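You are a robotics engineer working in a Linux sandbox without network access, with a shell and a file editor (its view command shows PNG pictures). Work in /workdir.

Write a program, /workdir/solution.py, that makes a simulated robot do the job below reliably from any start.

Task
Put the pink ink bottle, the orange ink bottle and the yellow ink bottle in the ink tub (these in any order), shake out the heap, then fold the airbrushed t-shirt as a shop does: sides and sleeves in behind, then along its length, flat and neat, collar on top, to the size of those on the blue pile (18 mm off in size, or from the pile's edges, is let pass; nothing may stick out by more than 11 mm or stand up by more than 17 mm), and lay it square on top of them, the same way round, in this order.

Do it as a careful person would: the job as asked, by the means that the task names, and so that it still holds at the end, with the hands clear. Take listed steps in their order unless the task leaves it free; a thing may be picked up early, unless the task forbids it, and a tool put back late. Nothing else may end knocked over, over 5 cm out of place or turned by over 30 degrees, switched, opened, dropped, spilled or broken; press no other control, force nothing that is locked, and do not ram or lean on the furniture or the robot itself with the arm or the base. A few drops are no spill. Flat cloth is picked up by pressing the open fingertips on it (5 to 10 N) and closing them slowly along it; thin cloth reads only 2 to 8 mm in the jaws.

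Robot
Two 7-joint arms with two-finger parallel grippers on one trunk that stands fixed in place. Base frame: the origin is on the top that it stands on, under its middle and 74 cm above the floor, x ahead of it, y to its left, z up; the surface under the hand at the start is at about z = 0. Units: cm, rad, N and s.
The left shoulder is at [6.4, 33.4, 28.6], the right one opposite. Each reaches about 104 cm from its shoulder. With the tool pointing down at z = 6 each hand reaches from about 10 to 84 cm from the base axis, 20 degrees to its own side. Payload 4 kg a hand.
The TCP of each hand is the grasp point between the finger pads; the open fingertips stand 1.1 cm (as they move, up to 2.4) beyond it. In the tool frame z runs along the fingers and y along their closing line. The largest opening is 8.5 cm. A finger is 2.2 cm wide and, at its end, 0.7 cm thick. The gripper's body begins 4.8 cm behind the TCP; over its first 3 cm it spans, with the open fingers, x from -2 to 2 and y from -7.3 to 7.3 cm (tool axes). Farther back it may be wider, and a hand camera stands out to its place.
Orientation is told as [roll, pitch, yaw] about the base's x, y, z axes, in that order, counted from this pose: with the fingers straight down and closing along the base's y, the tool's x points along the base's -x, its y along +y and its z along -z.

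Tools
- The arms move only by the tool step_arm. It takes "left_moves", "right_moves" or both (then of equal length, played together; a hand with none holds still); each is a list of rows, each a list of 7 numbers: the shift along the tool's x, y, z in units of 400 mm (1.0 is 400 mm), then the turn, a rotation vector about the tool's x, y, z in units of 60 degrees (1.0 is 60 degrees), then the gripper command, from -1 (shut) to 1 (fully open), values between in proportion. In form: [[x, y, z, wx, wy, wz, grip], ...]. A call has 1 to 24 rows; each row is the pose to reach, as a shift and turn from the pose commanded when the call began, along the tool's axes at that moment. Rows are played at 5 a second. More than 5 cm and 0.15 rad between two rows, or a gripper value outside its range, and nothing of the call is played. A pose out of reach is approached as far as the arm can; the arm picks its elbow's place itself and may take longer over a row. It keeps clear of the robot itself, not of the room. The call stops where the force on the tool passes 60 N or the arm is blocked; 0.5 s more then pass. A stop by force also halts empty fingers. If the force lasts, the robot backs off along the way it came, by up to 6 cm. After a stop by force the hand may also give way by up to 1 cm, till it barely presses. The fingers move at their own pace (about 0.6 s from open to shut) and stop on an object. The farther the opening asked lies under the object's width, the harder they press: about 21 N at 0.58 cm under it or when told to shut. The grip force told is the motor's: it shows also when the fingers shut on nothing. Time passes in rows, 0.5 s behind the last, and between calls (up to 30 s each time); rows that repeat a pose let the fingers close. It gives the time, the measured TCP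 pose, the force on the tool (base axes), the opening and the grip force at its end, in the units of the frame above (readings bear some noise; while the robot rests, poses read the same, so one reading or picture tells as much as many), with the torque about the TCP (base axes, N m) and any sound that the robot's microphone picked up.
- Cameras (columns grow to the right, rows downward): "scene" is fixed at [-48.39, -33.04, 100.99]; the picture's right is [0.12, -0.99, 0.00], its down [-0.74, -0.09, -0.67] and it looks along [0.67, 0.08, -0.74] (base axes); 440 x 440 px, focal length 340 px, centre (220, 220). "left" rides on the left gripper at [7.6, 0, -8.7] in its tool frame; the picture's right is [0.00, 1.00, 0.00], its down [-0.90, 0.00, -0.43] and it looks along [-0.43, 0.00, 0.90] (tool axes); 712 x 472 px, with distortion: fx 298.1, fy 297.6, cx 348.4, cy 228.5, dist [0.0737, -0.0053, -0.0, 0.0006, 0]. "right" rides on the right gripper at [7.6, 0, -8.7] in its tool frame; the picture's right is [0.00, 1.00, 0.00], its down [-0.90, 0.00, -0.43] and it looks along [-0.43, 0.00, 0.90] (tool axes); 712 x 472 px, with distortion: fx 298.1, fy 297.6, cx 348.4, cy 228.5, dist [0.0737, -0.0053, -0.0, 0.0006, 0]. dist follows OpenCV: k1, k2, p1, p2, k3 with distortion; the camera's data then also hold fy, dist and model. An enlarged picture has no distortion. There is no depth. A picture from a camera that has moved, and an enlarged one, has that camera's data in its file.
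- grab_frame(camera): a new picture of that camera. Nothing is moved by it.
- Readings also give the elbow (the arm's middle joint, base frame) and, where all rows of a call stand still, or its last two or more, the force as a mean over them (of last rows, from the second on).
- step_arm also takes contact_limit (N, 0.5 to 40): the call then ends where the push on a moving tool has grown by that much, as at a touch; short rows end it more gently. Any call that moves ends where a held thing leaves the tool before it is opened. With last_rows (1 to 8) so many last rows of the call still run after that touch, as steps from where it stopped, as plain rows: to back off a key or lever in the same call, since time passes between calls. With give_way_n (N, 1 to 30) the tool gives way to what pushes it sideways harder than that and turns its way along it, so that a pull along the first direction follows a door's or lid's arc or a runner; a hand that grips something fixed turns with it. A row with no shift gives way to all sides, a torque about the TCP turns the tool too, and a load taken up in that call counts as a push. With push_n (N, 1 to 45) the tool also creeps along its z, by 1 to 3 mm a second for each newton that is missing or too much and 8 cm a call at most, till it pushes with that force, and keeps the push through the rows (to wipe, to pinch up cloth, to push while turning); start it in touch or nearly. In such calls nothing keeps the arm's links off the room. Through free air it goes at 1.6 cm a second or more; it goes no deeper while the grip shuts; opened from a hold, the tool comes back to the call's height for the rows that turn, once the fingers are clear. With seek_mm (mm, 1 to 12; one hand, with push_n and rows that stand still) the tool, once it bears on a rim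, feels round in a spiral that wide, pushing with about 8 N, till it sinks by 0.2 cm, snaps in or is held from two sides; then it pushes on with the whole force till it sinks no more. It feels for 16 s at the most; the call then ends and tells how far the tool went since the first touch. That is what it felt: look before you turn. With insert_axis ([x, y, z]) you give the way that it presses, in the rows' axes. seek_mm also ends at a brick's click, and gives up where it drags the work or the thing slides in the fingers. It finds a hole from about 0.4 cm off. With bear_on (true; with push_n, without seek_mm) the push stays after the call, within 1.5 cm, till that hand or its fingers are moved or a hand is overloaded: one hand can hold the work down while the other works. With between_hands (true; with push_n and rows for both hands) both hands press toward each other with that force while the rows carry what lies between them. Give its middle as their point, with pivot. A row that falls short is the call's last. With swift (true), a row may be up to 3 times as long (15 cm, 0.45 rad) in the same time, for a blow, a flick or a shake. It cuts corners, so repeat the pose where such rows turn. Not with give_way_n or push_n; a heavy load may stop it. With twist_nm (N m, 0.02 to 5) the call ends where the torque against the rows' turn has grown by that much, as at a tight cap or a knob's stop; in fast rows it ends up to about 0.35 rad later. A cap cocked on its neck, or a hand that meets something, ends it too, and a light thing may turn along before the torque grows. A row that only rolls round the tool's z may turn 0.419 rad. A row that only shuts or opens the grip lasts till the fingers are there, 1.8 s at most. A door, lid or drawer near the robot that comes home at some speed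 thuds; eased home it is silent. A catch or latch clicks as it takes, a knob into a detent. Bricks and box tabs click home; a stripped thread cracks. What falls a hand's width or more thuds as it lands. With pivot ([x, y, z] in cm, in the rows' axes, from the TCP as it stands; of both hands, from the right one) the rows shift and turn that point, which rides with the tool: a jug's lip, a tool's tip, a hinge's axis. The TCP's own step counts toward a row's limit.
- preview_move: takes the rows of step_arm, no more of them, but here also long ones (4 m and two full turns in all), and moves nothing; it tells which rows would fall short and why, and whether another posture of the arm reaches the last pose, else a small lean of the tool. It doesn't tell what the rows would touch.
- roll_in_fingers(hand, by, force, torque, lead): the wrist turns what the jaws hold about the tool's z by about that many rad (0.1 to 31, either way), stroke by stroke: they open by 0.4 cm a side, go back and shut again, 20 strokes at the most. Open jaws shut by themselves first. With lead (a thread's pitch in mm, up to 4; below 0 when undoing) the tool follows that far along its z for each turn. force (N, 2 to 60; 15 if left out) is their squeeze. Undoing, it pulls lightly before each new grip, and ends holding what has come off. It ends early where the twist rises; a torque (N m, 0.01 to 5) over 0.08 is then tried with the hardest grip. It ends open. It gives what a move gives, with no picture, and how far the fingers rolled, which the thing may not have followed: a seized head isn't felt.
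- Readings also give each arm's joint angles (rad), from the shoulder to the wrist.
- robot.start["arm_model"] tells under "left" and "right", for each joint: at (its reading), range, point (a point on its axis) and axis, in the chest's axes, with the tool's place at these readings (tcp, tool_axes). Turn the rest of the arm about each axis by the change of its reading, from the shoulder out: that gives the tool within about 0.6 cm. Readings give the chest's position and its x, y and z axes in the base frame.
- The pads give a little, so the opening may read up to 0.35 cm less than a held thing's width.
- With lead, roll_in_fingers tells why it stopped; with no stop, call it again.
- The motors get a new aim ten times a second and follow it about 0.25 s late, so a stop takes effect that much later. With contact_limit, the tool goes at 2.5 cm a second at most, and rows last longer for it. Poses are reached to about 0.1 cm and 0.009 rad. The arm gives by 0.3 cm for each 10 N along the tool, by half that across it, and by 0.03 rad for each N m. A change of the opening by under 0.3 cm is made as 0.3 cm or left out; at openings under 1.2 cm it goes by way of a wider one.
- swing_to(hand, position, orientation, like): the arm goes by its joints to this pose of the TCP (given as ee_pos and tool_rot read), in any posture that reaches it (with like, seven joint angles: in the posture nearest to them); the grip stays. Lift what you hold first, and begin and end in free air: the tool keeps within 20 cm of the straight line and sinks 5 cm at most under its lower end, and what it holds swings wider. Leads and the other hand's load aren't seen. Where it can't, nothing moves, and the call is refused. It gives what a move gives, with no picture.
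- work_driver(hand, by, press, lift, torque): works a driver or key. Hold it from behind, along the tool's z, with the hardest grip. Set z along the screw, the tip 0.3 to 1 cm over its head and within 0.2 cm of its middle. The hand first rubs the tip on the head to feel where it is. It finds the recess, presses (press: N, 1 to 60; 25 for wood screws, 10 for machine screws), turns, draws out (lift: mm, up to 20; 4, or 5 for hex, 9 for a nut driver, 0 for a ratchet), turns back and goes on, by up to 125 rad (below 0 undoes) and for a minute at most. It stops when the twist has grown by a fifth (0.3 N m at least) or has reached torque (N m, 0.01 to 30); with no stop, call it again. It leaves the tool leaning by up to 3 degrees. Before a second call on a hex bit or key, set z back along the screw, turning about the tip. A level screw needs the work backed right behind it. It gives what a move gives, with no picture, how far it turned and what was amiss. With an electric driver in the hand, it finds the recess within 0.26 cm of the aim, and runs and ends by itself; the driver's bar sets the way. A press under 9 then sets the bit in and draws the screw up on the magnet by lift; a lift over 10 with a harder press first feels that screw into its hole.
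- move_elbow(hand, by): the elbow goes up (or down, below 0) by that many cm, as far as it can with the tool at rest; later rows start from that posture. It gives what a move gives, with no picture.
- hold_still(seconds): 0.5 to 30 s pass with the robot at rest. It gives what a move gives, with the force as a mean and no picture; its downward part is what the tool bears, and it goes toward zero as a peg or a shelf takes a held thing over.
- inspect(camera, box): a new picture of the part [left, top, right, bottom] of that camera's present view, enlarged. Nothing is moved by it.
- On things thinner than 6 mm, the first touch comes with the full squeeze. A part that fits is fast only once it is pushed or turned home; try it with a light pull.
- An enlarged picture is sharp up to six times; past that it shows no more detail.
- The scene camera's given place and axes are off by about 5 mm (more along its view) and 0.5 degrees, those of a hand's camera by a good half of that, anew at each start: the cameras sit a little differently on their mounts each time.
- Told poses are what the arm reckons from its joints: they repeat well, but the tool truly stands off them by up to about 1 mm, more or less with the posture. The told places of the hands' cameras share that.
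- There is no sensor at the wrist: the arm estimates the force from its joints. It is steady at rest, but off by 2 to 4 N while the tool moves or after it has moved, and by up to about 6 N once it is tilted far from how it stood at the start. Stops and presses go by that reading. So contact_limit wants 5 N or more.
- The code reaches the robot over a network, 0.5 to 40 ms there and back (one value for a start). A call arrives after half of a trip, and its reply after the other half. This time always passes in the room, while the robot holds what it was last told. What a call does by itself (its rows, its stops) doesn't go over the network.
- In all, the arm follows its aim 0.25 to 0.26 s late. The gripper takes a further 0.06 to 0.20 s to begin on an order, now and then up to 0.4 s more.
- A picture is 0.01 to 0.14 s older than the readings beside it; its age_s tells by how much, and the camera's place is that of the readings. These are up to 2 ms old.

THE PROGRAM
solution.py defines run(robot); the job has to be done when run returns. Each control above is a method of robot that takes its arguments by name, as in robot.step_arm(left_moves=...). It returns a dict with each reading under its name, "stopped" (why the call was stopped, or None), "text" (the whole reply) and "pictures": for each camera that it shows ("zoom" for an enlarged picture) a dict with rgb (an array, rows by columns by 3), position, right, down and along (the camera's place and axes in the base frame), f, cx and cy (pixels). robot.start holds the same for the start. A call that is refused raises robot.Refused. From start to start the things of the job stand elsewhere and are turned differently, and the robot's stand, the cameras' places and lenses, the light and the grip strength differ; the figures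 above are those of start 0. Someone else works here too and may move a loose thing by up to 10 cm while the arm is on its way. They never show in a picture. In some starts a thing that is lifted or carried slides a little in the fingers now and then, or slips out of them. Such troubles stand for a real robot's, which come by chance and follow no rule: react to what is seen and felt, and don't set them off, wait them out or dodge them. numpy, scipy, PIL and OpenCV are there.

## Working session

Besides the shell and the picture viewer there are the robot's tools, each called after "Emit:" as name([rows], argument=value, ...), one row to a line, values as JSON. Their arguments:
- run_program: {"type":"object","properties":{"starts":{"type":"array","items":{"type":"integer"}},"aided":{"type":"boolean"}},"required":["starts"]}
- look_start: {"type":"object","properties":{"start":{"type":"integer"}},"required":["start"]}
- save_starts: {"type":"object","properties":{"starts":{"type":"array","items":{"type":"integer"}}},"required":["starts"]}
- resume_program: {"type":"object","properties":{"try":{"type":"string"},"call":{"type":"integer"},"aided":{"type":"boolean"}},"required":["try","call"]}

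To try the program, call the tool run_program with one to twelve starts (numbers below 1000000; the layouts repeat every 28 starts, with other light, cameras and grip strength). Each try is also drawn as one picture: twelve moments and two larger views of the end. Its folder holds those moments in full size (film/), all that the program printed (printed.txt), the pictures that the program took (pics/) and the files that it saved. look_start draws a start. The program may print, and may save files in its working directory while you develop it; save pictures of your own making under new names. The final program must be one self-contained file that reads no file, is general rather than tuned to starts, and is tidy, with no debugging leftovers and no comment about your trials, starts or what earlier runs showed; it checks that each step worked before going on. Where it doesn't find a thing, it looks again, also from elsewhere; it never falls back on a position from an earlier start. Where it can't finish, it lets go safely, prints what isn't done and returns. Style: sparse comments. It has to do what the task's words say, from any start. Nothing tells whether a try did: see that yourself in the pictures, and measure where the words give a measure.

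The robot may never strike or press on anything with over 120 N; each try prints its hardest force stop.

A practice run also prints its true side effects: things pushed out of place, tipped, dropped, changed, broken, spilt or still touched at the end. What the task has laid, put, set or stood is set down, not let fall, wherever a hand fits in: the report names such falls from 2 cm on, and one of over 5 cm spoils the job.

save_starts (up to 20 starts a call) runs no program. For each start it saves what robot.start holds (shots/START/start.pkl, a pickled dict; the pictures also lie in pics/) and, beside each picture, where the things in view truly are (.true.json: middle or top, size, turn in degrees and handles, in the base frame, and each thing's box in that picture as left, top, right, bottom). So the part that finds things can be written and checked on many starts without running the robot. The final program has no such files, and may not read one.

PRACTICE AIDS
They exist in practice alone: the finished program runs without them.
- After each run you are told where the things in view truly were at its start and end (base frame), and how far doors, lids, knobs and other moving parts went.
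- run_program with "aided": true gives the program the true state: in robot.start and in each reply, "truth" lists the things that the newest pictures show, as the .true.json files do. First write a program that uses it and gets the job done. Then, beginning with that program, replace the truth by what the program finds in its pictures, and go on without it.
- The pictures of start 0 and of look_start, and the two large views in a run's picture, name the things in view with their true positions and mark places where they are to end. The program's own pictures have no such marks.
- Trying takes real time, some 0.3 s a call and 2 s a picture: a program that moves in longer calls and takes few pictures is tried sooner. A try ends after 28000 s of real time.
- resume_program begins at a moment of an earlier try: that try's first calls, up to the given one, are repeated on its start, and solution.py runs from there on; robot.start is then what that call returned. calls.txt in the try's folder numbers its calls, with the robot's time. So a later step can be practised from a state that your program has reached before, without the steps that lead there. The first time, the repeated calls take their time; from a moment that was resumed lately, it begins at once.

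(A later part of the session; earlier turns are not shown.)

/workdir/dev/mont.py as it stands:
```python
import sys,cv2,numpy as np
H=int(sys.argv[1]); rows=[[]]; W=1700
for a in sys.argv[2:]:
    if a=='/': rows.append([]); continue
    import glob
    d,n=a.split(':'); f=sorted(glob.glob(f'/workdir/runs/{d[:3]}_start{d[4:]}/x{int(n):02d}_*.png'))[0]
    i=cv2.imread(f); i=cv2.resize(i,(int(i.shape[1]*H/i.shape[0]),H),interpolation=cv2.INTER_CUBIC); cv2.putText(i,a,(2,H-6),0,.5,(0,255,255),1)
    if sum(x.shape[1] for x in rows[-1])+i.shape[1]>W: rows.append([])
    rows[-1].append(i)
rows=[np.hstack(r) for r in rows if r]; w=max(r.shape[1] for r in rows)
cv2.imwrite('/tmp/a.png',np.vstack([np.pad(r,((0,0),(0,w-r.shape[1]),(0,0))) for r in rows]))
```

Emit:
run_program(starts=[36,43,46,51,39,50,53,54,49,40,44,58], aided=true)

```text
start 36: the program ran to its end; ended at 1116 s after 384 calls; force stops 0; side effects: none; picture: runs/032_start36/film.png
truly, at the start (base frame, cm): pink ink bottle middle [10.4, -11.3, 5.0], turned -115.0 degrees; ink tub inside top [19.1, 6.6, 0.4], turned -96.0 degrees; orange ink bottle middle [18.5, -13.2, 5.0], turned -112.0 degrees; yellow ink bottle middle [29.0, -12.3, 5.0], turned -120.0 degrees; airbrushed t-shirt middle [57.2, -70.4, 3.2], its own corners (two of the hem, then the upper outer ends) [[61.4, -74.9, 0.2], [57.1, -68.7, 0.1], [58.5, -59.3, 0.8], [63.9, -67.1, 1.3]], the middle of its top edge [58.7, -58.4, 0.4], 19% lying open; polishing cloth middle [59.2, -5.0, 2.0], its own corners [[59.3, -6.1, 0.1], [63.7, 4.1, 0.1], [61.5, 3.0, 3.8], [50.2, -18.0, 0.1]], 29% lying open; folded t-shirt middle [17.4, -69.9, 3.1], turned -87.0 degrees; folded t-shirt middle [18.4, -69.3, 1.0], turned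 -90.0 degrees
truly, at the end (base frame, cm): pink ink bottle middle [21.9, 9.5, 5.4], turned -153.0 degrees; ink tub inside top [19.1, 6.6, 0.4], turned -96.0 degrees; orange ink bottle middle [16.3, 6.7, 5.4], turned -121.0 degrees; yellow ink bottle middle [20.9, 2.5, 5.4], turned -119.0 degrees; airbrushed t-shirt middle [17.1, -70.7, 5.3], its own corners (two of the hem, then the upper outer ends) [[28.4, -66.9, 5.1], [29.5, -76.3, 4.2], [21.8, -66.5, 5.4], [18.9, -73.6, 4.8]], the middle of its top edge [29.3, -70.5, 5.2], 27% lying open; ink tub middle [19.1, 6.6, 2.3], turned -96.0 degrees; polishing cloth middle [59.2, -5.0, 2.0], its own corners [[59.3, -6.1, 0.1], [63.7, 4.1, 0.1], [61.5, 3.0, 3.8], [50.1, -18.0, 0.1]], 29% lying open
Done.

start 43: the program ran to its end; ended at 858 s after 314 calls; force stops 0; side effects: none; picture: runs/032_start43/film.png
truly, at the start (base frame, cm): pink ink bottle middle [42.1, 19.0, 5.0], turned 90.0 degrees; ink tub inside top [32.2, 7.7, 0.4], turned 88.0 degrees; orange ink bottle middle [32.2, 23.6, 5.0], turned 74.0 degrees; yellow ink bottle middle [22.3, 19.1, 5.0], turned 92.0 degrees; airbrushed t-shirt middle [-6.4, 82.2, 3.2], its own corners (two of the hem, then the upper outer ends) [[-11.7, 85.4, 0.2], [-5.8, 80.5, 0.1], [-4.6, 71.1, 0.8], [-11.9, 77.1, 1.3]], the middle of its top edge [-4.5, 70.2, 0.4], 19% lying open; ink tub middle [32.2, 7.7, 2.3], turned 88.0 degrees; folded t-shirt middle [40.2, 79.0, 3.1], turned 92.0 degrees
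truly, at the end (base frame, cm): pink ink bottle middle [34.5, 4.2, 5.4], turned 64.0 degrees; ink tub inside top [32.2, 7.7, 0.4], turned 88.0 degrees; orange ink bottle middle [29.3, 8.1, 5.4], turned 47.0 degrees; yellow ink bottle middle [34.6, 10.8, 5.4], turned 73.0 degrees; airbrushed t-shirt middle [41.0, 78.4, 5.4], its own corners (two of the hem, then the upper outer ends) [[26.5, 70.3, 4.3], [31.3, 84.6, 5.8], [37.5, 74.9, 5.3], [35.1, 82.2, 6.2]], the middle of its top edge [29.3, 80.4, 4.9], 27% lying open; ink tub middle [32.2, 7.7, 2.3], turned 88.0 degrees
Done.

start 46: the program ran to its end; ended at 827 s after 307 calls; force stops 0; side effects: none; picture: runs/032_start46/film.png
truly, at the start (base frame, cm): pink ink bottle middle [5.4, -10.0, 5.0], turned -80.0 degrees; ink tub inside top [16.9, 5.3, 0.4], turned -107.0 degrees; orange ink bottle middle [14.8, -14.0, 5.0], turned -110.0 degrees; yellow ink bottle middle [27.7, -10.7, 5.0], turned -101.0 degrees; airbrushed t-shirt middle [46.6, -73.4, 3.2], its own corners (two of the hem, then the upper outer ends) [[51.3, -77.3, 0.2], [46.3, -71.7, 0.1], [46.4, -62.2, 0.8], [52.8, -69.2, 1.3]], the middle of its top edge [46.5, -61.3, 0.4], 19% lying open; folded t-shirt middle [19.4, -70.1, 3.1], turned -76.0 degrees; folded t-shirt middle [20.5, -68.8, 1.0], turned -79.0 degrees; polishing cloth middle [59.2, -5.0, 2.0], its own corners [[59.3, -6.1, 0.1], [63.7, 4.1, 0.1], [61.5, 3.0, 3.8], [50.2, -18.0, 0.1]], 29% lying open
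truly, at the end (base frame, cm): pink ink bottle middle [14.0, 6.4, 5.4], turned -9.0 degrees; ink tub inside top [16.9, 5.3, 0.4], turned -107.0 degrees; orange ink bottle middle [20.0, 8.5, 5.4], turned -106.0 degrees; yellow ink bottle middle [17.9, 1.6, 5.4], turned -108.0 degrees; airbrushed t-shirt middle [17.8, -71.5, 5.2], its own corners (two of the hem, then the upper outer ends) [[29.1, -63.1, 5.9], [31.6, -75.1, 5.8], [21.6, -66.2, 5.9], [21.2, -75.4, 4.7]], the middle of its top edge [28.1, -67.1, 5.4], 29% lying open; ink tub middle [16.9, 5.3, 2.3], turned -107.0 degrees; folded t-shirt middle [18.3, -71.2, 3.1], turned -76.0 degrees; folded t-shirt middle [19.2, -70.0, 1.0], turned -79.0 degrees
Done.

start 51: the program ran to its end; ended at 1284 s after 425 calls; force stops 0; side effects: none; picture: runs/032_start51/film.png
truly, at the start (base frame, cm): pink ink bottle middle [44.6, 20.6, 5.0], turned 78.0 degrees; ink tub inside top [29.6, 4.5, 0.4], turned 112.0 degrees; orange ink bottle middle [32.8, 21.8, 5.0], turned 85.0 degrees; yellow ink bottle middle [25.6, 18.6, 5.0], turned 114.0 degrees; airbrushed t-shirt middle [5.4, 84.7, 3.2], its own corners (two of the hem, then the upper outer ends) [[2.2, 90.0, 0.2], [5.1, 83.0, 0.1], [1.9, 74.0, 0.8], [-1.8, 82.8, 1.3]], the middle of its top edge [1.5, 73.2, 0.4], 19% lying open; ink tub middle [29.6, 4.5, 2.3], turned 112.0 degrees; folded t-shirt middle [37.5, 82.0, 3.1], turned 100.0 degrees; folded t-shirt middle [36.4, 80.7, 1.0], turned 98.0 degrees
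truly, at the end (base frame, cm): pink ink bottle middle [28.5, -0.2, 5.4], turned 41.0 degrees; orange ink bottle middle [25.9, 6.7, 5.4], turned 53.0 degrees; yellow ink bottle middle [32.1, 5.6, 5.4], turned 83.0 degrees; airbrushed t-shirt middle [28.0, -32.8, 0.5], its own corners (two of the hem, then the upper outer ends) [[41.5, -56.9, 0.2], [15.0, -59.2, 0.3], [25.9, -22.2, 0.7], [52.1, -20.2, 1.0]], the middle of its top edge [25.1, -11.6, 0.2], 80% lying open
time up

start 39: the program ran to its end; ended at 738 s after 291 calls; force stops 0; side effects: none; picture: runs/032_start39/film.png
truly, at the start (base frame, cm): pink ink bottle middle [42.2, 20.8, 5.0], turned 75.0 degrees; ink tub inside top [29.7, 3.3, 0.4], turned 111.0 degrees; orange ink bottle middle [32.3, 20.6, 5.0], turned 108.0 degrees; yellow ink bottle middle [21.2, 17.7, 5.0], turned 62.0 degrees; airbrushed t-shirt middle [-9.1, 79.6, 3.2], its own corners (two of the hem, then the upper outer ends) [[-14.4, 82.7, 0.2], [-8.5, 77.9, 0.1], [-7.3, 68.5, 0.8], [-14.6, 74.5, 1.3]], the middle of its top edge [-7.2, 67.6, 0.4], 18% lying open; ink tub middle [29.7, 3.3, 2.3], turned 111.0 degrees; folded t-shirt middle [34.8, 82.2, 3.1], turned 94.0 degrees; folded t-shirt middle [33.7, 81.6, 1.0], turned 91.0 degrees
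truly, at the end (base frame, cm): pink ink bottle middle [28.4, -1.3, 5.4], turned 38.0 degrees; ink tub inside top [29.7, 3.3, 0.4], turned 111.0 degrees; orange ink bottle middle [25.8, 5.6, 5.4], turned 80.0 degrees; yellow ink bottle middle [32.2, 4.2, 5.4], turned 16.0 degrees; airbrushed t-shirt middle [35.7, 83.7, 5.2], its own corners (two of the hem, then the upper outer ends) [[23.5, 78.5, 5.5], [24.2, 92.6, 4.5], [32.8, 79.2, 5.1], [32.2, 88.7, 5.9]], the middle of its top edge [23.7, 85.5, 4.5], 27% lying open; ink tub middle [29.7, 3.3, 2.3], turned 111.0 degrees; folded t-shirt middle [35.1, 81.8, 3.1], turned 88.0 degrees; folded t-shirt middle [34.2, 82.4, 1.0], turned 87.0 degrees
Looking at the shirt again: the pinch missed
Done.

start 50: the program ran to its end; ended at 639 s after 246 calls; force stops 0; side effects: none; picture: runs/032_start50/film.png
truly, at the start (base frame, cm): pink ink bottle middle [40.1, 20.0, 5.0], turned 108.0 degrees; ink tub inside top [32.5, 5.5, 0.4], turned 122.0 degrees; orange ink bottle middle [30.9, 21.4, 5.0], turned 93.0 degrees; yellow ink bottle middle [20.6, 21.3, 5.0], turned 88.0 degrees; airbrushed t-shirt middle [-7.9, 78.4, 3.2], its own corners (two of the hem, then the upper outer ends) [[-13.3, 81.4, 0.2], [-7.3, 76.8, 0.1], [-5.8, 67.4, 0.8], [-13.3, 73.2, 1.3]], the middle of its top edge [-5.7, 66.5, 0.4], 19% lying open; ink tub middle [32.5, 5.5, 2.3], turned 122.0 degrees; folded t-shirt middle [29.1, 80.0, 3.1], turned 76.0 degrees
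truly, at the end (base frame, cm): pink ink bottle middle [36.8, 3.6, 5.4], turned 86.0 degrees; ink tub inside top [32.5, 5.5, 0.4], turned 122.0 degrees; orange ink bottle middle [33.1, 9.9, 5.4], turned 78.0 degrees; yellow ink bottle middle [30.4, 4.3, 5.4], turned 135.0 degrees; airbrushed t-shirt middle [30.6, 78.5, 5.4], its own corners (two of the hem, then the upper outer ends) [[17.5, 76.6, 4.2], [24.4, 90.9, 2.7], [24.7, 80.7, 5.2], [26.8, 82.3, 6.9]], the middle of its top edge [18.9, 79.6, 4.7], 28% lying open; ink tub middle [32.5, 5.5, 2.3], turned 122.0 degrees; folded t-shirt middle [29.7, 77.4, 3.1], turned 77.0 degrees; folded t-shirt middle [29.2, 78.4, 1.0], turned 74.0 degrees
Done.

start 53: the program ran to its end; ended at 654 s after 246 calls; force stops 0; side effects: none; picture: runs/032_start53/film.png
truly, at the start (base frame, cm): pink ink bottle middle [43.8, 21.0, 5.0], turned 72.0 degrees; ink tub inside top [32.7, 6.1, 0.4], turned 85.0 degrees; orange ink bottle middle [34.9, 22.9, 5.0], turned 88.0 degrees; yellow ink bottle middle [21.5, 19.4, 5.0], turned 93.0 degrees; airbrushed t-shirt middle [2.8, 84.8, 3.2], its own corners (two of the hem, then the upper outer ends) [[-1.4, 89.3, 0.2], [2.9, 83.0, 0.1], [1.5, 73.6, 0.8], [-3.9, 81.4, 1.3]], the middle of its top edge [1.3, 72.7, 0.4], 19% lying open; ink tub middle [32.7, 6.1, 2.3], turned 85.0 degrees
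truly, at the end (base frame, cm): pink ink bottle middle [29.6, 2.8, 5.4], turned 38.0 degrees; ink tub inside top [32.7, 6.1, 0.4], turned 85.0 degrees; orange ink bottle middle [30.3, 10.0, 5.4], turned 61.0 degrees; yellow ink bottle middle [35.3, 5.9, 5.4], turned 20.0 degrees; airbrushed t-shirt middle [37.7, 82.0, 5.3], its own corners (two of the hem, then the upper outer ends) [[25.7, 73.6, 3.8], [27.5, 88.5, 4.9], [35.6, 79.7, 5.5], [32.4, 86.8, 6.3]], the middle of its top edge [25.7, 84.0, 4.2], 27% lying open; ink tub middle [32.7, 6.1, 2.3], turned 85.0 degrees
Done.

start 54: the program ran to its end; ended at 1095 s after 393 calls; force stops 0; side effects: none; picture: runs/032_start54/film.png
truly, at the start (base frame, cm): pink ink bottle middle [40.9, 17.7, 5.0], turned 71.0 degrees; ink tub inside top [29.5, 3.8, 0.4], turned 84.0 degrees; orange ink bottle middle [32.9, 23.5, 5.0], turned 93.0 degrees; yellow ink bottle middle [21.3, 20.8, 5.0], turned 109.0 degrees; airbrushed t-shirt middle [-4.7, 83.4, 3.2], its own corners (two of the hem, then the upper outer ends) [[-9.6, 87.3, 0.2], [-4.4, 81.7, 0.1], [-4.4, 72.2, 0.8], [-10.9, 79.1, 1.3]], the middle of its top edge [-4.5, 71.3, 0.4], 19% lying open; ink tub middle [29.5, 3.8, 2.3], turned 84.0 degrees; folded t-shirt middle [30.2, 79.6, 3.1], turned 76.0 degrees; folded t-shirt middle [29.2, 79.8, 1.0], turned 74.0 degrees
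truly, at the end (base frame, cm): pink ink bottle middle [31.9, -0.1, 5.4], turned 43.0 degrees; ink tub inside top [29.6, 3.8, 0.4], turned 84.0 degrees; orange ink bottle middle [27.2, 4.2, 5.4], turned 57.0 degrees; yellow ink bottle middle [32.6, 7.0, 5.4], turned 92.0 degrees; airbrushed t-shirt middle [30.7, 80.0, 5.4], its own corners (two of the hem, then the upper outer ends) [[17.8, 78.9, 4.9], [23.1, 87.9, 5.0], [25.8, 80.0, 4.7], [27.6, 85.0, 6.6]], the middle of its top edge [19.5, 84.7, 3.6], 28% lying open; ink tub middle [29.6, 3.8, 2.3], turned 84.0 degrees; folded t-shirt middle [31.0, 79.6, 3.1], turned 72.0 degrees; folded t-shirt middle [30.3, 79.7, 1.0], turned 70.0 degrees
Done.

start 49: the program ran to its end; ended at 1130 s after 405 calls; force stops 0; side effects: none; picture: runs/032_start49/film.png
truly, at the start (base frame, cm): pink ink bottle middle [44.1, 16.7, 5.0], turned 113.0 degrees; ink tub inside top [29.7, 3.8, 0.4], turned 112.0 degrees; orange ink bottle middle [31.3, 20.4, 5.0], turned 53.0 degrees; yellow ink bottle middle [24.9, 18.4, 5.0], turned 106.0 degrees; airbrushed t-shirt middle [-7.4, 85.0, 3.2], its own corners (two of the hem, then the upper outer ends) [[-10.7, 90.2, 0.2], [-7.7, 83.3, 0.1], [-10.8, 74.3, 0.8], [-14.6, 82.9, 1.3]], the middle of its top edge [-11.1, 73.4, 0.4], 19% lying open; ink tub middle [29.7, 3.8, 2.3], turned 112.0 degrees; folded t-shirt middle [35.6, 81.4, 3.1], turned 97.0 degrees; folded t-shirt middle [34.4, 80.4, 1.0], turned 95.0 degrees
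truly, at the end (base frame, cm): pink ink bottle middle [33.5, 1.4, 5.4], turned 93.0 degrees; ink tub inside top [29.7, 3.8, 0.4], turned 112.0 degrees; orange ink bottle middle [30.7, 7.8, 5.4], turned 21.0 degrees; yellow ink bottle middle [27.1, 2.8, 5.4], turned 73.0 degrees; airbrushed t-shirt middle [37.4, 82.0, 5.4], its own corners (two of the hem, then the upper outer ends) [[24.7, 76.4, 5.0], [25.4, 87.3, 5.5], [35.8, 77.9, 5.0], [33.6, 87.2, 6.2]], the middle of its top edge [25.8, 81.4, 5.6], 27% lying open; ink tub middle [29.7, 3.8, 2.3], turned 112.0 degrees; polishing cloth middle [-9.1, 15.0, 2.0], its own corners [[-9.3, 16.1, 0.1], [-13.7, 6.0, 0.1], [-11.5, 7.0, 3.8], [-0.2, 28.0, 0.1]], 29% lying open
Done.

start 40: the program ran to its end; ended at 637 s after 240 calls; force stops 0; side effects: none; picture: runs/032_start40/film.png
truly, at the start (base frame, cm): pink ink bottle middle [42.9, 17.2, 5.0], turned 65.0 degrees; ink tub inside top [32.5, 5.0, 0.4], turned 89.0 degrees; orange ink bottle middle [33.5, 20.1, 5.0], turned 114.0 degrees; yellow ink bottle middle [25.5, 22.3, 5.0], turned 67.0 degrees; airbrushed t-shirt middle [-3.6, 83.3, 3.2], its own corners (two of the hem, then the upper outer ends) [[-6.1, 88.9, 0.2], [-4.1, 81.6, 0.1], [-8.5, 73.1, 0.8], [-11.1, 82.2, 1.3]], the middle of its top edge [-8.9, 72.3, 0.4], 19% lying open; ink tub middle [32.5, 5.0, 2.3], turned 89.0 degrees; folded t-shirt middle [36.2, 80.8, 3.1], turned 96.0 degrees; folded t-shirt middle [35.0, 79.9, 1.0], turned 93.0 degrees
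truly, at the end (base frame, cm): pink ink bottle middle [29.9, 1.1, 5.4], turned 36.0 degrees; ink tub inside top [32.5, 5.0, 0.4], turned 89.0 degrees; orange ink bottle middle [29.8, 8.5, 5.4], turned 90.0 degrees; yellow ink bottle middle [35.2, 4.8, 5.4], turned 5.0 degrees; airbrushed t-shirt middle [37.1, 80.9, 5.2], its own corners (two of the hem, then the upper outer ends) [[24.6, 73.5, 4.9], [26.2, 90.0, 5.3], [32.8, 79.3, 5.3], [31.5, 84.3, 5.6]], the middle of its top edge [25.5, 79.2, 5.0], 29% lying open; ink tub middle [32.5, 5.0, 2.3], turned 89.0 degrees
Done.

start 44: the program ran to its end; ended at 1090 s after 379 calls; force stops 0; side effects: none; picture: runs/032_start44/film.png
truly, at the start (base frame, cm): pink ink bottle middle [6.7, -10.9, 5.0], turned -84.0 degrees; ink tub inside top [21.1, 4.0, 0.4], turned -77.0 degrees; orange ink bottle middle [18.9, -12.0, 5.0], turned -72.0 degrees; yellow ink bottle middle [29.3, -11.7, 5.0], turned -106.0 degrees; airbrushed t-shirt middle [58.0, -72.4, 3.2], its own corners (two of the hem, then the upper outer ends) [[60.2, -78.1, 0.2], [58.5, -70.7, 0.1], [63.3, -62.5, 0.8], [65.5, -71.7, 1.3]], the middle of its top edge [63.8, -61.7, 0.4], 19% lying open; polishing cloth middle [59.2, -5.0, 2.0], its own corners [[59.3, -6.1, 0.1], [63.7, 4.1, 0.1], [61.5, 3.0, 3.8], [50.2, -18.0, 0.1]], 29% lying open; ink tub middle [21.1, 4.0, 2.3], turned -77.0 degrees
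truly, at the end (base frame, cm): pink ink bottle middle [22.9, 8.3, 5.4], turned -130.0 degrees; ink tub inside top [21.1, 4.0, 0.4], turned -77.0 degrees; orange ink bottle middle [24.5, 1.3, 5.4], turned -57.0 degrees; yellow ink bottle middle [18.7, 3.7, 5.4], turned -110.0 degrees; airbrushed t-shirt middle [12.6, -70.1, 5.1], its own corners (two of the hem, then the upper outer ends) [[25.4, -62.5, 3.6], [25.6, -77.9, 4.4], [13.9, -66.8, 5.3], [15.0, -73.9, 5.8]], the middle of its top edge [24.4, -71.0, 5.0], 29% lying open; ink tub middle [21.1, 4.0, 2.3], turned -77.0 degrees; folded t-shirt middle [12.7, -68.8, 3.1], turned -87.0 degrees; polishing cloth middle [59.2, -5.0, 2.0], its own corners [[59.3, -6.1, 0.1], [63.7, 4.1, 0.1], [61.5, 3.0, 3.8], [50.2, -18.0, 0.1]], 29% lying open
Done.

start 58: the program ran to its end; ended at 851 s after 340 calls; force stops 0; side effects: none; picture: runs/032_start58/film.png
truly, at the start (base frame, cm): pink ink bottle middle [23.6, -7.6, 5.0], turned 51.0 degrees; ink tub inside top [7.8, -12.3, 0.4], turned 53.0 degrees; orange ink bottle middle [19.9, -1.8, 5.0], turned 51.0 degrees; yellow ink bottle middle [8.8, 3.7, 5.0], turned 35.0 degrees; airbrushed t-shirt middle [41.5, 64.9, 3.2], its own corners (two of the hem, then the upper outer ends) [[42.7, 71.0, 0.2], [40.1, 63.9, 0.1], [31.7, 59.5, 0.8], [34.8, 68.4, 1.3]], the middle of its top edge [30.9, 59.1, 0.4], 19% lying open; folded t-shirt middle [61.4, 36.4, 3.1], turned 40.0 degrees; folded t-shirt middle [60.8, 37.1, 1.0], turned 37.0 degrees; ink tub middle [7.8, -12.3, 2.3], turned 53.0 degrees
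truly, at the end (base frame, cm): pink ink bottle middle [9.7, -14.4, 5.4], turned 58.0 degrees; ink tub inside top [7.8, -12.3, 0.4], turned 53.0 degrees; orange ink bottle middle [3.7, -14.0, 5.4], turned -18.0 degrees; yellow ink bottle middle [8.0, -8.6, 5.4], turned -65.0 degrees; airbrushed t-shirt middle [62.0, 36.1, 5.3], its own corners (two of the hem, then the upper outer ends) [[52.9, 42.9, 5.0], [61.4, 49.1, 4.3], [55.6, 38.6, 6.1], [65.4, 40.6, 5.0]], the middle of its top edge [54.2, 45.6, 4.3], 27% lying open; ink tub middle [7.8, -12.3, 2.3], turned 53.0 degrees; folded t-shirt middle [61.4, 36.4, 3.1], turned 40.0 degrees; folded t-shirt middle [60.8, 37.1, 1.0], turned 37.0 degrees
Starting the fold again: the first fold is crooked
Done.
```

```bash
cd /workdir; for k in 36 43 46 51 39 50 53 54 49 40 44 58; do echo "== $k"; grep -E "PRINT|MEASURED|PLACED|did| crease |top \[|nudge" runs/032_start$k/log.txt | cut -c1-260; done
```

```text
== 36
## R=1006 call 76 did line
## R=1272 call 89 did line
## R=1732 call 104 did chord
## R=2036 call 120 did collar
## R=2278 call 134 did hem
## R=2566 call 151 did side
## R=2867 call 169 did side
## R=3223 call 184 did sleeve
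## R=3641 call 198 did collar
## R=4094 call 216 did hem
## R=4381 call 233 did line
## R=4711 call 250 did chord
## R=4994 call 266 did side
## R=4995 call 266 crease lay 10.908731643426576 [23.   42.    3.14] [-41.   39.5] {'right': array([40.31, 19.53,  2.22,  1.49, -0.  , -0.  ,  4.  ]), 'left': array([44.35, 60.14,  2.22,  1.49, -0.  , -0.  ,  4.  ])}
## R=5195 call 280 crease 1 [ 0.26 -0.78] True 0.9073132 0.73742664 0.0
## MEASURED 293 [32.38 42.6   1.56] [47.22 21.2 ] taper 1.133074912891982 out 0.9920895659227824 true None 2.8
## MEASURED 304 [32.9  34.58  2.09] [47.47 20.88] taper 1.035060975609752 out 0.7549960004723406 true None 2.6
## MEASURED 318 [26.49 45.36  2.12] [22.91 21.4 ] taper 0.8202205882352877 out 0.1755515299146797 true None 4.1
## MEASURED 333 [28.35 40.76  2.76] [23.46 20.4 ] taper -2.496323529411752 out 0.4797773512039054 true None 4.5
## PLACED top 7.6 size None corners [-10.64  10.23 -10.39 -10.38  11.31 -10.16   9.77  10.37] own [10.95  3.35 11.88 -6.07  4.46  3.96  1.43 -3.09 11.89 -0.17] [5.0, 4.7, 5.4, 4.8, 5.3]
## R=5818 call 362 top [-1.    0.14] -0.010268053887261708 [1.11 0.28] 0.9555231015915968
## PLACED top 7.6 size None corners [-10.63  10.25 -10.4  -10.36  11.3  -10.15   9.78  10.38] own [10.95  3.36 11.88 -6.06  4.46  3.98  1.43 -3.07 11.89 -0.16] [5.0, 4.7, 5.4, 4.8, 5.3]
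## PLACED top 7.6 size None corners [-10.59  -9.71  11.03  -9.71   9.78  10.85 -10.64  10.91] own [10.9   3.9  11.64 -5.58  4.37  4.5   1.19 -2.46 11.77  0.33] [5.1, 4.7, 5.4, 4.8, 5.2]
## PLACED top 7.6 size None corners [-11.01  10.68 -10.61 -10.12  10.99  -9.82   9.49  10.68] own [10.69  3.78 11.59 -5.52  4.09  4.38  1.09 -2.62 11.49  0.28] [5.1, 4.2, 5.4, 4.8, 5.1]
## PLACED top 7.6 size None corners [-10.92  10.89 -10.89  -9.82  10.72 -10.03   9.58  10.53] own [10.63  3.68 11.38 -5.75  4.05  4.33  0.88 -2.66 11.39  0.05] [5.1, 4.2, 5.4, 4.8, 5.2]
## PRINT call 384 Done.
== 43
## R=1153 call 84 did line
## R=1367 call 98 did line
## R=1773 call 115 did chord
## R=2126 call 134 did side
## R=2406 call 150 did chord
## R=2730 call 166 did sleeve
## R=3072 call 188 did hem
## R=3575 call 204 did side
## R=3577 call 204 crease lay 10.094917846746434 [ 16.   -38.5    3.14] [-41.   39.5] {'left': array([ 41.44, -14.48,   2.22,  -1.64,   0.  ,   0.  ,   4.  ]), 'right': array([ 39.24, -57.24,   2.22,  -1.64,   0.  ,   0.  ,   4.  ])}
## R=3930 call 219 crease -1 [-0.87  0.86] True 0.7655891 0.8178262 0.0
## MEASURED 231 [ 24.6  -39.76  -1.57] [48.15 20.35] taper 1.9670383275261312 out 0.8207894375529872 true None 3.0
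## MEASURED 242 [ 31.33 -27.23  -1.58] [47.95 19.71] taper 1.4938675958188024 out 0.47546611982692255 true None 3.1
## MEASURED 258 [ 30.64 -40.97  -1.58] [24.21 20.94] taper -0.8142769607843169 out 0.9789140751386256 true None 5.4
## MEASURED 273 [ 40.2  -37.2   -0.41] [25.26 20.15] taper 0.011887254901964637 out 0.6749083929166666 true None 5.0
## PLACED top 7.6 size None corners [-12.42  -9.66  10.68  -9.68  12.29  11.12 -10.41   8.63] own [12.89  9.12  9.38 -5.58  2.39  3.53  5.39 -3.57 10.99 -1.18] [4.3, 5.8, 5.3, 6.1, 4.9]
## R=4921 call 303 top [0.5  1.01] 0.0006488104893218605 [0.01 0.53] 1.1733787396135078
## PLACED top 7.6 size None corners [-12.29  -9.68  10.81  -9.66  12.4   11.14 -10.3    8.62] own [13.    9.14  9.51 -5.56  2.5   3.53  5.51 -3.56 11.11 -1.16] [4.3, 5.8, 5.3, 6.1, 4.9]
## PLACED top 7.5 size None corners [-11.86  -9.1   11.22  -8.94  12.6   11.68  -9.88   9.37] own [13.28  9.74  9.84 -4.95  2.76  4.13  5.84 -2.91 11.44 -0.58] [4.3, 5.8, 5.3, 6.2, 4.9]
## PRINT call 314 Done.
== 46
## R=971 call 78 did line
## R=1303 call 94 did chord
## R=1660 call 111 did chord
## R=1967 call 126 did sleeve
## R=2341 call 146 did side
## R=2662 call 161 did collar
## R=2894 call 176 did side
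## R=2897 call 176 crease lay 11.434496745500233 [60.5  38.    6.28] [-41.   39.5] {'left': array([37.92, 60.87,  2.22,  1.57,  0.  , -0.  ,  4.  ]), 'right': array([37.03, 18.97,  2.22,  1.57,  0.  , -0.  ,  4.  ])}
## R=3103 call 190 crease 1 [-0.53  0.42] True 0.9364203 0.91654557 0.0
## MEASURED 203 [52.42 37.61 -1.6 ] [48.09 20.48] taper 1.5572386759581938 out 0.9753493173034293 true None 2.7
## MEASURED 216 [44.74 31.97 -0.25] [48.41 20.22] taper 2.094625435540077 out 0.9030041311881494 true None 2.2
## MEASURED 228 [45.23 31.69  0.14] [47.63 19.68] taper 2.270374564459933 out 0.8189721261226293 true None 2.2
## MEASURED 242 [58.47 33.41  0.1 ] [24.   21.32] taper 0.8380514705882461 out 0.20438646496174862 true None 3.9
## MEASURED 256 [41.93 20.6   2.68] [23.73 21.  ] taper 0.5646446078431377 out 0.29084785618824327 true None 3.9
## PLACED top 7.4 size None corners [-11.9    8.78 -10.94  -9.1   11.53 -11.04  12.08   9.32] own [12.55  6.09 12.14 -6.13  4.32  4.79  2.14 -4.04 10.42  2.42] [5.9, 5.8, 6.3, 4.7, 5.4]
## R=4386 call 282 top [-0.55 -0.19] 0.06268525237873668 [0.44 0.67] 0.8692300066052745
## R=4386 call 282 nudge [0. 5.] [ 0.81  0.37 -0.06]
## PLACED top 7.4 size None corners [-11.53   9.08 -10.48  -9.08  11.6  -10.94  12.02   9.44] own [12.55  6.12 12.15 -6.13  4.54  4.87  2.07 -3.99 10.62  2.37] [5.9, 5.8, 5.9, 4.7, 5.4]
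## R=4471 call 291 top [-0.05 -0.04] 0.03630335689663644 [0.48 0.79] 0.692579359705956
## PLACED top 7.4 size None corners [-11.58   9.09 -10.52  -9.07  11.57 -10.91  11.97   9.47] own [12.5   6.15 12.11 -6.1   4.49  4.9   2.03 -3.97 10.57  2.4 ] [5.9, 5.8, 5.9, 4.7, 5.4]
## PLACED top 7.4 size None corners [-11.54   9.09 -10.56  -9.23  11.57 -10.91  12.13   9.38] own [12.59  6.06 12.17 -6.14  4.58  4.86  2.07 -4.04 10.66  2.42] [5.9, 5.8, 5.9, 4.7, 5.4]
## PLACED top 7.3 size None corners [-11.36   8.42 -10.25  -9.9   11.86 -11.5   12.33   8.81] own [12.8   5.52 12.54 -6.73  4.8   4.18  2.34 -4.69 10.93  1.85] [5.9, 5.8, 5.9, 4.7, 5.4]
## PRINT call 307 Done.
== 51
## R=1131 call 88 did line
## R=1565 call 105 did chord
## R=2088 call 131 did collar
## R=2366 call 150 did chord
## R=2599 call 164 did line
## R=2873 call 179 did chord
## R=3215 call 194 did side
## R=3553 call 211 did sleeve
## R=4026 call 229 did collar
## R=4358 call 247 did chord
## R=4688 call 268 did chord
## R=4874 call 281 did line
## R=5078 call 296 did chord
## R=5314 call 311 did side
## R=5536 call 327 did side
## R=5705 call 342 did side
## R=5938 call 359 did sleeve
## R=6225 call 374 did sleeve
## R=6366 call 389 did line
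## R=6528 call 406 did chord
## R=6684 call 420 did side
== 39
## R=1021 call 84 did line
## R=1398 call 101 did chord
## R=1762 call 118 did chord
## R=2066 call 143 did chord
## R=2327 call 161 did sleeve
## R=2610 call 177 did side
## R=2614 call 177 crease lay 6.839558680499064 [ 17.46 -34.09   2.97] [-41.   39.5] {'left': array([ 41.92, -16.69,   2.22,  -1.67,   0.  ,   0.  ,   4.  ]), 'right': array([ 38.55, -58.46,   2.22,  -1.67,   0.  ,   0.  ,   4.  ])}
## R=2837 call 191 crease -1 [0.23 1.01] True 0.69705117 0.9924066 0.0
## MEASURED 207 [ 26.49 -36.55   4.55] [47.54 21.14] taper 0.6945470383275156 out 0.6001128433540135 true None 2.9
## MEASURED 223 [ 24.01 -49.03   4.52] [24.37 21.72] taper 0.4754901960784413 out 0.5495789997303202 true None 3.7
## MEASURED 238 [ 37.82 -18.84   6.7 ] [24.27 20.53] taper -0.33284313725490006 out 0.2998218155325656 true None 3.6
## PRINT call 260 Looking at the shirt again: the pinch missed
## MEASURED 266 [ 37.86 -18.63   6.71] [24.23 20.81] taper 1.141176470588235 out 0.33031039938532913 true None 3.4
## PLACED top 7.6 size None corners [-11.29  -8.99  10.78 -11.36  10.14  11.87 -11.12   9.29] own [11.56  5.76 11.63 -8.38  2.24  4.38  3.52 -4.94 11.84 -1.24] [5.5, 4.8, 5.1, 5.9, 4.5]
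## R=4002 call 280 top [-0.01  0.34] 0.0326008701332956 [ 0.76 -0.2 ] 1.153266652433608
## PLACED top 7.6 size None corners [-11.28  -8.99  10.8  -11.32  10.12  11.91 -11.13   9.29] own [11.54  5.81 11.65 -8.34  2.23  4.41  3.53 -4.92 11.84 -1.19] [5.5, 4.8, 5.1, 5.9, 4.5]
## PLACED top 7.5 size None corners [-11.54  -9.45  10.39 -10.91   9.91  11.7  -11.28   9.2 ] own [11.29  5.47 11.46 -8.64  2.05  4.21  3.23 -5.24 11.52 -1.53] [5.5, 4.5, 5.1, 5.9, 4.5]
## PRINT call 291 Done.
== 50
## R=1037 call 86 did line
## R=1342 call 103 did line
## R=1745 call 119 did chord
## R=2094 call 138 did side
## R=2096 call 138 crease lay 7.949348422962561 [ 17.5  -33.5    2.97] [-41.   39.5] {'left': array([ 35.52, -11.13,   2.22,  -1.51,  -0.  ,   0.  ,   4.  ]), 'right': array([ 39.16, -53.38,   2.22,  -1.51,  -0.  ,   0.  ,   4.  ])}
## R=2335 call 153 crease -1 [-0.39 -0.64] True 0.81395304 0.96491486 0.0
## MEASURED 168 [ 25.65 -36.05  -1.74] [47.66 20.77] taper 0.48246515679442337 out 1.098906280340346 true None 3.1
## MEASURED 183 [ 23.4  -48.81  -1.74] [24.   21.63] taper 0.4398284313725545 out 0.8286472415633046 true None 4.0
## MEASURED 197 [ 41.45 -38.48  -0.19] [24.59 20.96] taper 0.6835171568627549 out 0.4770910786903073 true None 4.0
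## PLACED top 7.7 size None corners [-11.84  -8.37   8.87 -12.42   9.97  10.85 -12.08   8.81] own [ 11.     5.14   8.68 -10.63   5.26  -0.75   3.79  -2.91  10.5    1.92] [4.3, 3.1, 5.3, 6.9, 4.7]
## R=3332 call 232 top [-0.67 -0.66] -0.0031778036846326074 [0.4  1.03] 1.2788879133426363
## PLACED top 7.7 size None corners [-11.86  -8.36   8.85 -12.43   9.98  10.84 -12.08   8.83] own [ 10.99   5.13   8.66 -10.64   5.25  -0.75   3.78  -2.91  10.5    1.91] [4.3, 3.1, 5.3, 6.9, 4.7]
## PLACED top 7.7 size None corners [-12.17  -8.21   8.39 -12.32   9.73  10.91 -12.38   9.14] own [ 10.71   5.17   8.2  -10.46   4.96  -0.66   3.33  -2.81  10.16   1.94] [4.3, 2.9, 5.3, 6.9, 4.7]
## PLACED top 7.7 size None corners [-10.76  -8.44   9.28 -12.47  10.84  10.82 -11.17   9.31] own [ 11.73   5.05   8.96 -10.59   5.91  -0.85   4.32  -2.96  11.2    1.78] [4.2, 2.7, 5.2, 6.9, 4.7]
## PRINT call 246 Done.
== 53
## R=1193 call 83 did line
## R=1664 call 103 did chord
## R=2031 call 125 did collar
## R=2285 call 142 did side
## R=2287 call 142 crease lay -2.3816871281468486 [ 17.5  -33.5    2.97] [-41.   39.5] {'left': array([ 41.54, -12.75,   2.22,  -1.68,   0.  ,   0.  ,   4.  ]), 'right': array([ 37.96, -54.91,   2.22,  -1.68,   0.  ,   0.  ,   4.  ])}
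## R=2496 call 156 crease -1 [0.01 0.14] True 0.84100014 0.95899177 0.0
## MEASURED 171 [ 25.97 -36.26  -1.76] [47.99 20.7 ] taper 0.3489634146341467 out 0.7223429403036139 true None 3.7
## MEASURED 187 [ 23.23 -48.35  -1.81] [23.8  21.32] taper 0.457659313725482 out 0.9230469857656232 true None 4.5
## MEASURED 202 [ 39.88 -38.26  -0.37] [23.32 20.44] taper -0.10104166666665516 out 0.30491784865334814 true None 4.5
## PLACED top 7.9 size None corners [-11.52   8.48 -11.67  -8.52   9.71  -9.74   9.35  12.37] own [10.41  9.75 10.18 -4.95  1.3   2.99  5.2  -3.77 11.55 -0.27] [4.0, 4.9, 5.5, 6.4, 4.3]
## R=3643 call 230 top [0.11 0.65] 0.04320048173794522 [-0.05  0.08] 0.9473421948708189
## PLACED top 7.9 size None corners [-11.52   8.51 -11.7   -8.49   9.69  -9.74   9.34  12.37] own [10.4   9.75 10.16 -4.94  1.29  3.    5.18 -3.76 11.54 -0.27] [4.0, 4.9, 5.5, 6.4, 4.3]
## PLACED top 7.9 size None corners [-11.18   8.52 -11.63  -8.58   9.72 -10.09   9.77  12.05] own [10.91  9.37 10.31 -5.32  1.59  2.73  5.28 -4.01 11.7  -0.7 ] [3.9, 4.9, 5.5, 6.3, 4.2]
## PLACED top 7.9 size None corners [-11.82  -8.95   9.7  -10.1    8.77  12.21 -11.64   8.36] own [10.44  9.67 10.13 -5.34  1.19  2.61  5.09 -4.14 11.47 -0.68] [3.8, 4.9, 5.5, 6.3, 4.2]
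## PRINT call 246 Done.
== 54
## R=1249 call 83 did line
## R=1724 call 100 did chord
## R=1992 call 120 did chord
## R=2350 call 139 did sleeve
## R=2680 call 158 did side
## R=2952 call 175 did side
## R=3386 call 195 did collar
## R=3664 call 209 did line
## R=4062 call 223 did chord
## R=4384 call 240 did side
## R=4702 call 255 did sleeve
## R=4972 call 272 did side
## R=4974 call 272 crease lay 8.737815242149063 [ 15.89 -37.86   3.15] [-41.   39.5] {'left': array([ 39.74, -12.04,   2.22,  -1.57,  -0.  ,   0.  ,   4.  ]), 'right': array([ 40.75, -54.53,   2.22,  -1.57,  -0.  ,   0.  ,   4.  ])}
## R=5173 call 287 crease -1 [-0.17  0.71] True 0.79471695 0.8863647 0.0
## MEASURED 300 [ 25.35 -39.51   4.72] [48.2  21.67] taper 0.5272473867595836 out 0.7290878650751296 true None 2.9
## MEASURED 311 [ 31.15 -33.6    4.22] [47.81 21.09] taper 0.8812804878048763 out 0.8733680380855837 true None 2.7
## MEASURED 326 [ 25.11 -44.68   4.18] [23.53 21.41] taper 1.705821078431381 out 0.34662361348998516 true None 4.0
## MEASURED 338 [ 35.74 -30.71   4.55] [23.07 21.51] taper -0.8677696078431496 out 0.3860964871333614 true None 4.0
## PLACED top 7.7 size None corners [-10.59  -9.24  11.17 -10.17  10.83  10.94  -9.77  10.31] own [11.24  6.25  9.91 -4.42  4.3   2.54  4.65 -3.15 12.12 -0.11] [4.8, 5.2, 5.0, 6.9, 3.9]
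## R=5778 call 365 top [ 0.32 -0.54] -0.04397204999109405 [0.69 0.4 ] 0.8990247161713611
## R=5778 call 365 nudge [7. 0.] [ 0.32 -0.85  0.04]
## PLACED top 7.8 size None corners [-10.35  -9.44  11.08 -10.38  10.82  11.12  -9.86  10.18] own [11.25  6.33  9.91 -3.91  4.35  2.14  4.59 -2.95 12.1   0.35] [5.2, 5.1, 4.7, 6.6, 3.9]
## R=5828 call 373 top [ 0.22 -0.13] -0.02517530580687355 [0.66 0.55] 0.7796956502898009
## PLACED top 7.8 size None corners [-10.42  -9.39  11.01 -10.35  10.78  11.15  -9.91  10.23] own [11.2   6.36  9.85 -3.88  4.3   2.18  4.52 -2.91 12.05  0.38] [5.2, 5.1, 4.7, 6.6, 3.9]
## PLACED top 7.7 size None corners [-11.44  -9.29  10.01 -10.41   9.89  11.19 -11.    10.38] own [10.29  6.4   8.81 -3.89  3.31  2.31  3.59 -2.96 11.09  0.36] [5.1, 5.1, 4.7, 6.6, 3.9]
## PLACED top 7.6 size None corners [-11.12  -9.65  10.32 -11.41  10.85  10.28 -10.07  10.  ] own [11.16  5.46  9.39 -4.9   4.09  1.54  4.13 -3.77 11.65 -0.66] [4.9, 5.0, 4.7, 6.6, 3.6]
## PLACED top 7.6 size None corners [-11.2   -9.69  10.08 -11.29  10.59  10.32 -10.25   9.95] own [10.96  5.43  9.23 -4.87  3.89  1.54  3.99 -3.77 11.45 -0.6 ] [4.9, 5.0, 4.7, 6.6, 3.6]
## PRINT call 393 Done.
== 49
## R=983 call 91 did line
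## R=1263 call 105 did line
## R=1736 call 122 did chord
## R=2006 call 137 did line
## R=2289 call 154 did chord
## R=2567 call 171 did chord
## R=2864 call 188 did chord
## R=3261 call 206 did sleeve
## R=3744 call 222 did sleeve
## R=4099 call 240 did side
## R=4363 call 255 did line
## R=4727 call 274 did chord
## R=5003 call 295 did hem
## R=5386 call 313 did side
## R=5388 call 313 crease lay 7.580826809438583 [ 17.5  -34.08   2.97] [-41.   39.5] {'left': array([ 40.84, -13.21,   2.22,  -1.59,   0.  ,   0.  ,   4.  ]), 'right': array([ 41.09, -55.52,   2.22,  -1.59,   0.  ,   0.  ,   4.  ])}
## R=5581 call 328 crease -1 [-0.27  0.32] True 0.8489613 0.8327169 0.0
## MEASURED 339 [ 25.72 -37.1    4.56] [48.37 20.88] taper 1.4043031358884952 out 0.7915304112813146 true None 2.4
## MEASURED 354 [ 23.14 -50.83   4.56] [24.47 20.99] taper 0.16047794117647068 out 0.8701986363104712 true None 4.2
## MEASURED 367 [ 27.7  -23.54   4.71] [24.24 21.26] taper -1.7058210784313679 out 0.2779854783284996 true None 4.0
## PLACED top 7.7 size None corners [-11.48   9.87 -11.69  -9.49  10.39  -9.78  11.46   9.96] own [11.88  5.06 10.65 -5.78  0.62  4.02  2.53 -5.34 10.57  0.09] [5.0, 5.6, 5.0, 6.2, 5.6]
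## R=6216 call 394 top [-0.01 -0.34] 0.017220842133198744 [ 0.64 -0.04] 0.9609892057202796
## PLACED top 7.7 size None corners [-11.45   9.84 -11.62  -9.52  10.46  -9.76  11.48   9.99] own [11.91  5.09 10.71 -5.75  0.66  4.02  2.59 -5.33 10.62  0.12] [5.0, 5.6, 5.0, 6.2, 5.6]
## PLACED top 7.7 size None corners [-11.38   9.67 -11.51  -9.85  10.6  -10.11  11.65   9.67] own [12.01  4.74 10.79 -6.11  0.85  3.78  2.61 -5.62 10.67 -0.2 ] [5.0, 5.5, 5.0, 6.2, 5.6]
## PRINT call 405 Done.
== 40
## R=1112 call 81 did line
## R=1452 call 103 did line
## R=1815 call 119 did chord
## R=2126 call 136 did side
## R=2128 call 136 crease lay 6.454345929482577 [ 17.5  -33.5    2.97] [-41.   39.5] {'left': array([ 33.3 , -10.94,   2.22,  -1.48,  -0.  ,   0.  ,   4.  ]), 'right': array([ 37.98, -51.58,   2.22,  -1.48,  -0.  ,   0.  ,   4.  ])}
## R=2369 call 151 crease -1 [-0.64 -0.72] True 0.61667377 0.766102 0.0
## MEASURED 167 [ 25.79 -36.1   -1.72] [47.33 21.12] taper 1.5994860627177694 out 0.6650250566403209 true None 3.5
## MEASURED 181 [ 23.42 -49.12  -1.75] [24.92 21.96] taper 0.8499387254902055 out 0.6205559936221317 true None 3.6
## MEASURED 195 [ 41.1  -38.45  -0.14] [24.73 21.35] taper -0.1545343137254921 out 0.583152979108208 true None 3.5
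## PLACED top 7.7 size None corners [-11.39   9.59 -11.56  -9.65   9.13 -12.63  11.34  10.68] own [ 12.28   6.23   9.65 -10.17   3.82   0.87   4.78  -4.2   11.05   0.64] [5.0, 5.3, 5.3, 5.6, 5.0]
## R=3303 call 227 top [0.32 0.2 ] 0.043636242422496974 [0.29 1.04] 0.8442335002596124
## PLACED top 7.7 size None corners [-11.38   9.61 -11.56  -9.63   9.12 -12.63  11.35  10.68] own [ 12.28   6.22   9.64 -10.17   3.82   0.87   4.78  -4.2   11.05   0.63] [5.0, 5.3, 5.3, 5.6, 5.0]
## PLACED top 7.7 size None corners [-11.44   9.49 -11.3   -9.83   9.52 -12.25  11.23  11.  ] own [12.26  6.56 10.02 -9.87  3.84  1.08  4.94 -3.96 11.14  0.9 ] [4.9, 5.3, 5.3, 5.6, 5.0]
## PRINT call 238 Done.
== 44
## R=783 call 71 did line
## R=1168 call 86 did line
## R=1656 call 104 did chord
## R=1992 call 120 did chord
## R=2249 call 136 did line
## R=2517 call 152 did chord
## R=2776 call 167 did side
## R=3049 call 185 did side
## R=3439 call 201 did collar
## R=3888 call 216 did hem
## R=4275 call 233 did side
## R=4574 call 249 did side
## R=4576 call 249 crease lay 10.581401878122604 [61.   42.    6.28] [-41.   39.5] {'right': array([37.71, 21.24,  2.22,  1.48, -0.  , -0.  ,  4.  ]), 'left': array([40.43, 63.16,  2.22,  1.48, -0.  , -0.  ,  4.  ])}
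## R=4844 call 264 crease -1 [-2.15 -1.54] False 0.83223945 0.8194203 0.0
## R=4846 call 264 crease lay 6.149601862503405 [61.   42.    6.28] [-41.   39.5] {'right': array([62.82, 20.87,  2.52,  1.32,  0.06,  0.45,  4.  ]), 'left': array([63.38, 62.63,  2.35,  1.57, -0.05, -0.  ,  4.  ])}
## R=5042 call 279 crease -1 [-0.38 -0.74] False 0.726169 0.8532288 0.0
## R=5045 call 279 crease lay 6.586404454085397 [61.   42.    6.28] [-41.   39.5] {'right': array([62.53, 19.89,  2.52,  1.33,  0.06,  0.45,  4.  ]), 'left': array([62.45, 61.66,  2.35,  1.58, -0.05, -0.  ,  4.  ])}
## R=5223 call 295 crease -1 [-0.08  0.54] True 0.7688611 0.8937633 0.0
## MEASURED 309 [52.22 43.28  1.59] [47.36 20.99] taper 1.768475609756093 out 1.5175724021260066 true None 3.8
## MEASURED 323 [40.9  31.13  2.9 ] [48.15 20.84] taper 0.6911672473867565 out 1.2679852725215603 true None 3.2
## MEASURED 336 [27.73 34.21  2.86] [24.68 22.77] taper -0.017830882352937515 out 0.12688225905664474 true None 3.6
## PLACED top 7.2 size None corners [-11.87  -9.56  11.85  -9.58  11.36  12.28 -10.78  10.55] own [11.72  7.69 11.83 -7.38  0.18  3.51  1.28 -3.41 10.65 -0.66] [3.7, 4.9, 5.4, 6.1, 5.0]
## R=5788 call 363 top [-0.65 -0.14] 0.033635216860671946 [0.85 0.38] 0.4365539068778901
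## PLACED top 7.2 size None corners [-11.93  -9.41  11.79  -9.51  11.37  12.35 -10.77  10.7 ] own [11.72  7.76 11.77 -7.3   0.16  3.63  1.24 -3.3  10.62 -0.58] [3.7, 4.9, 5.4, 6.1, 5.0]
## PLACED top 7.3 size None corners [-12.19 -10.15  11.54 -10.1   11.4   11.53 -10.75  10.06] own [11.65  6.83 11.56 -8.49  0.05  2.72  1.02 -4.34 10.49 -1.54] [3.6, 4.3, 5.4, 5.8, 5.0]
## PLACED top 7.3 size None corners [-10.18  10.26 -11.18  -9.94  12.42  -9.44  12.02  12.06] own [12.32  7.46 12.52 -7.94  0.82  3.16  1.92 -3.94 11.32 -1.04] [3.6, 4.4, 5.3, 5.8, 5.0]
## PRINT call 379 Done.
== 58
## R=1052 call 94 did line
## R=1307 call 112 did line
## R=1748 call 129 did chord
## R=2013 call 146 did hem
## R=2253 call 161 did hem
## R=2608 call 182 did sleeve
## R=2615 call 182 crease lay 7.682126938846045 [17.92 38.63  3.23] [-41.   39.5] {'right': array([21.78, -0.29,  2.22,  0.9 , -0.  , -0.  ,  4.  ]), 'left': array([48.49, 32.19,  2.28,  0.7 ,  0.06,  0.05,  4.  ])}
## R=2838 call 198 crease 1 [-0.55  1.37] True 0.52817786 0.886883 0.0
## R=2839 call 198 crease lay 8.044893254769061 [17.92 38.63  3.23] [-41.   39.5] {'right': array([18.76, 16.67,  2.5 ,  1.66,  0.03,  0.23,  4.  ]), 'left': array([14.54, 57.94,  2.41,  1.41,  0.04, -0.08,  4.  ])}
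## R=3090 call 213 crease 1 [-0.71  2.45] True 0.527047 0.935242 0.0
## R=3091 call 213 crease lay 6.9483275528636375 [17.92 38.63  3.23] [-41.   39.5] {'right': array([17.56, 17.78,  2.52,  1.65,  0.02,  0.45,  4.  ]), 'left': array([13.97, 59.39,  2.35,  1.65,  0.05,  0.  ,  4.  ])}
## R=3342 call 228 crease 1 [-0.73  3.09] True 0.48798174 0.8849034 0.0
## PRINT call 228 Starting the fold again: the first fold is crooked
## R=3735 call 246 did side
## R=3736 call 246 crease lay 11.532908357005168 [17.92 38.63  3.23] [-41.   39.5] {'right': array([38.39, 14.28,  2.22,  1.61,  0.  , -0.  ,  4.  ]), 'left': array([37.59, 55.88,  2.22,  1.61,  0.  , -0.  ,  4.  ])}
## R=4029 call 260 crease 1 [0.3  1.09] True 0.9454857 0.96389264 0.0
## MEASURED 271 [25.46 40.78  1.65] [47.55 20.07] taper 1.3603658536585361 out 0.8723294267762114 true None 2.6
## MEASURED 283 [29.47 21.56  1.51] [47.83 20.32] taper 1.0654790940766519 out 0.6483448140632362 true None 2.5
## MEASURED 296 [30.21 34.3   1.51] [23.86 20.6 ] taper -0.70134803921569 out 0.20558519813239862 true None 4.0
## MEASURED 312 [41.17 16.97 -0.48] [23.49 20.72] taper -0.017830882352930764 out 0.2016059805806698 true None 3.9
## PLACED top 7.6 size None corners [-10.81  -9.46  10.49 -10.32  11.01   9.76 -10.98   9.4 ] own [10.65  3.63 10.9  -6.27  5.08  3.74  1.17 -5.19 11.9   1.  ] [5.1, 4.6, 6.8, 5.1, 4.5]
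## R=4859 call 328 top [-0.34 -0.35] -0.0602956636423535 [0.48 0.4 ] 0.8609008370183489
## R=4859 call 328 nudge [7. 0.] [-0.83 -0.19  0.06]
## PLACED top 7.8 size None corners [-10.42  -9.67  10.49 -10.43  10.91  10.35 -11.01   9.24] own [10.23  3.94 10.66 -6.57  5.16  4.09  1.37 -5.17 11.75  1.36] [5.0, 4.3, 6.1, 5.0, 4.3]
## R=4929 call 336 top [-0.17 -0.02] -0.05853833184099022 [0.42 0.14] 0.8271813290445635
## PLACED top 7.8 size None corners [-10.44  -9.56  10.48 -10.26  10.84  10.52 -11.07   9.36] own [10.18  4.11 10.64 -6.4   5.11  4.24  1.35 -5.02 11.71  1.53] [5.0, 4.3, 6.1, 5.0, 4.3]
## PRINT call 340 Done.
```

```bash
cd /workdir; A=""; for k in 36 43 46 39 50 53 54 49 40 44 58; do n=$(ls runs/032_start$k/x*_pile.png | tail -1 | sed 's/.*x\([0-9]*\)_.*/\1/'); A="$A 032.$k:$n"; done; python dev/mont.py 420 $A
```

```text
(no output)
```

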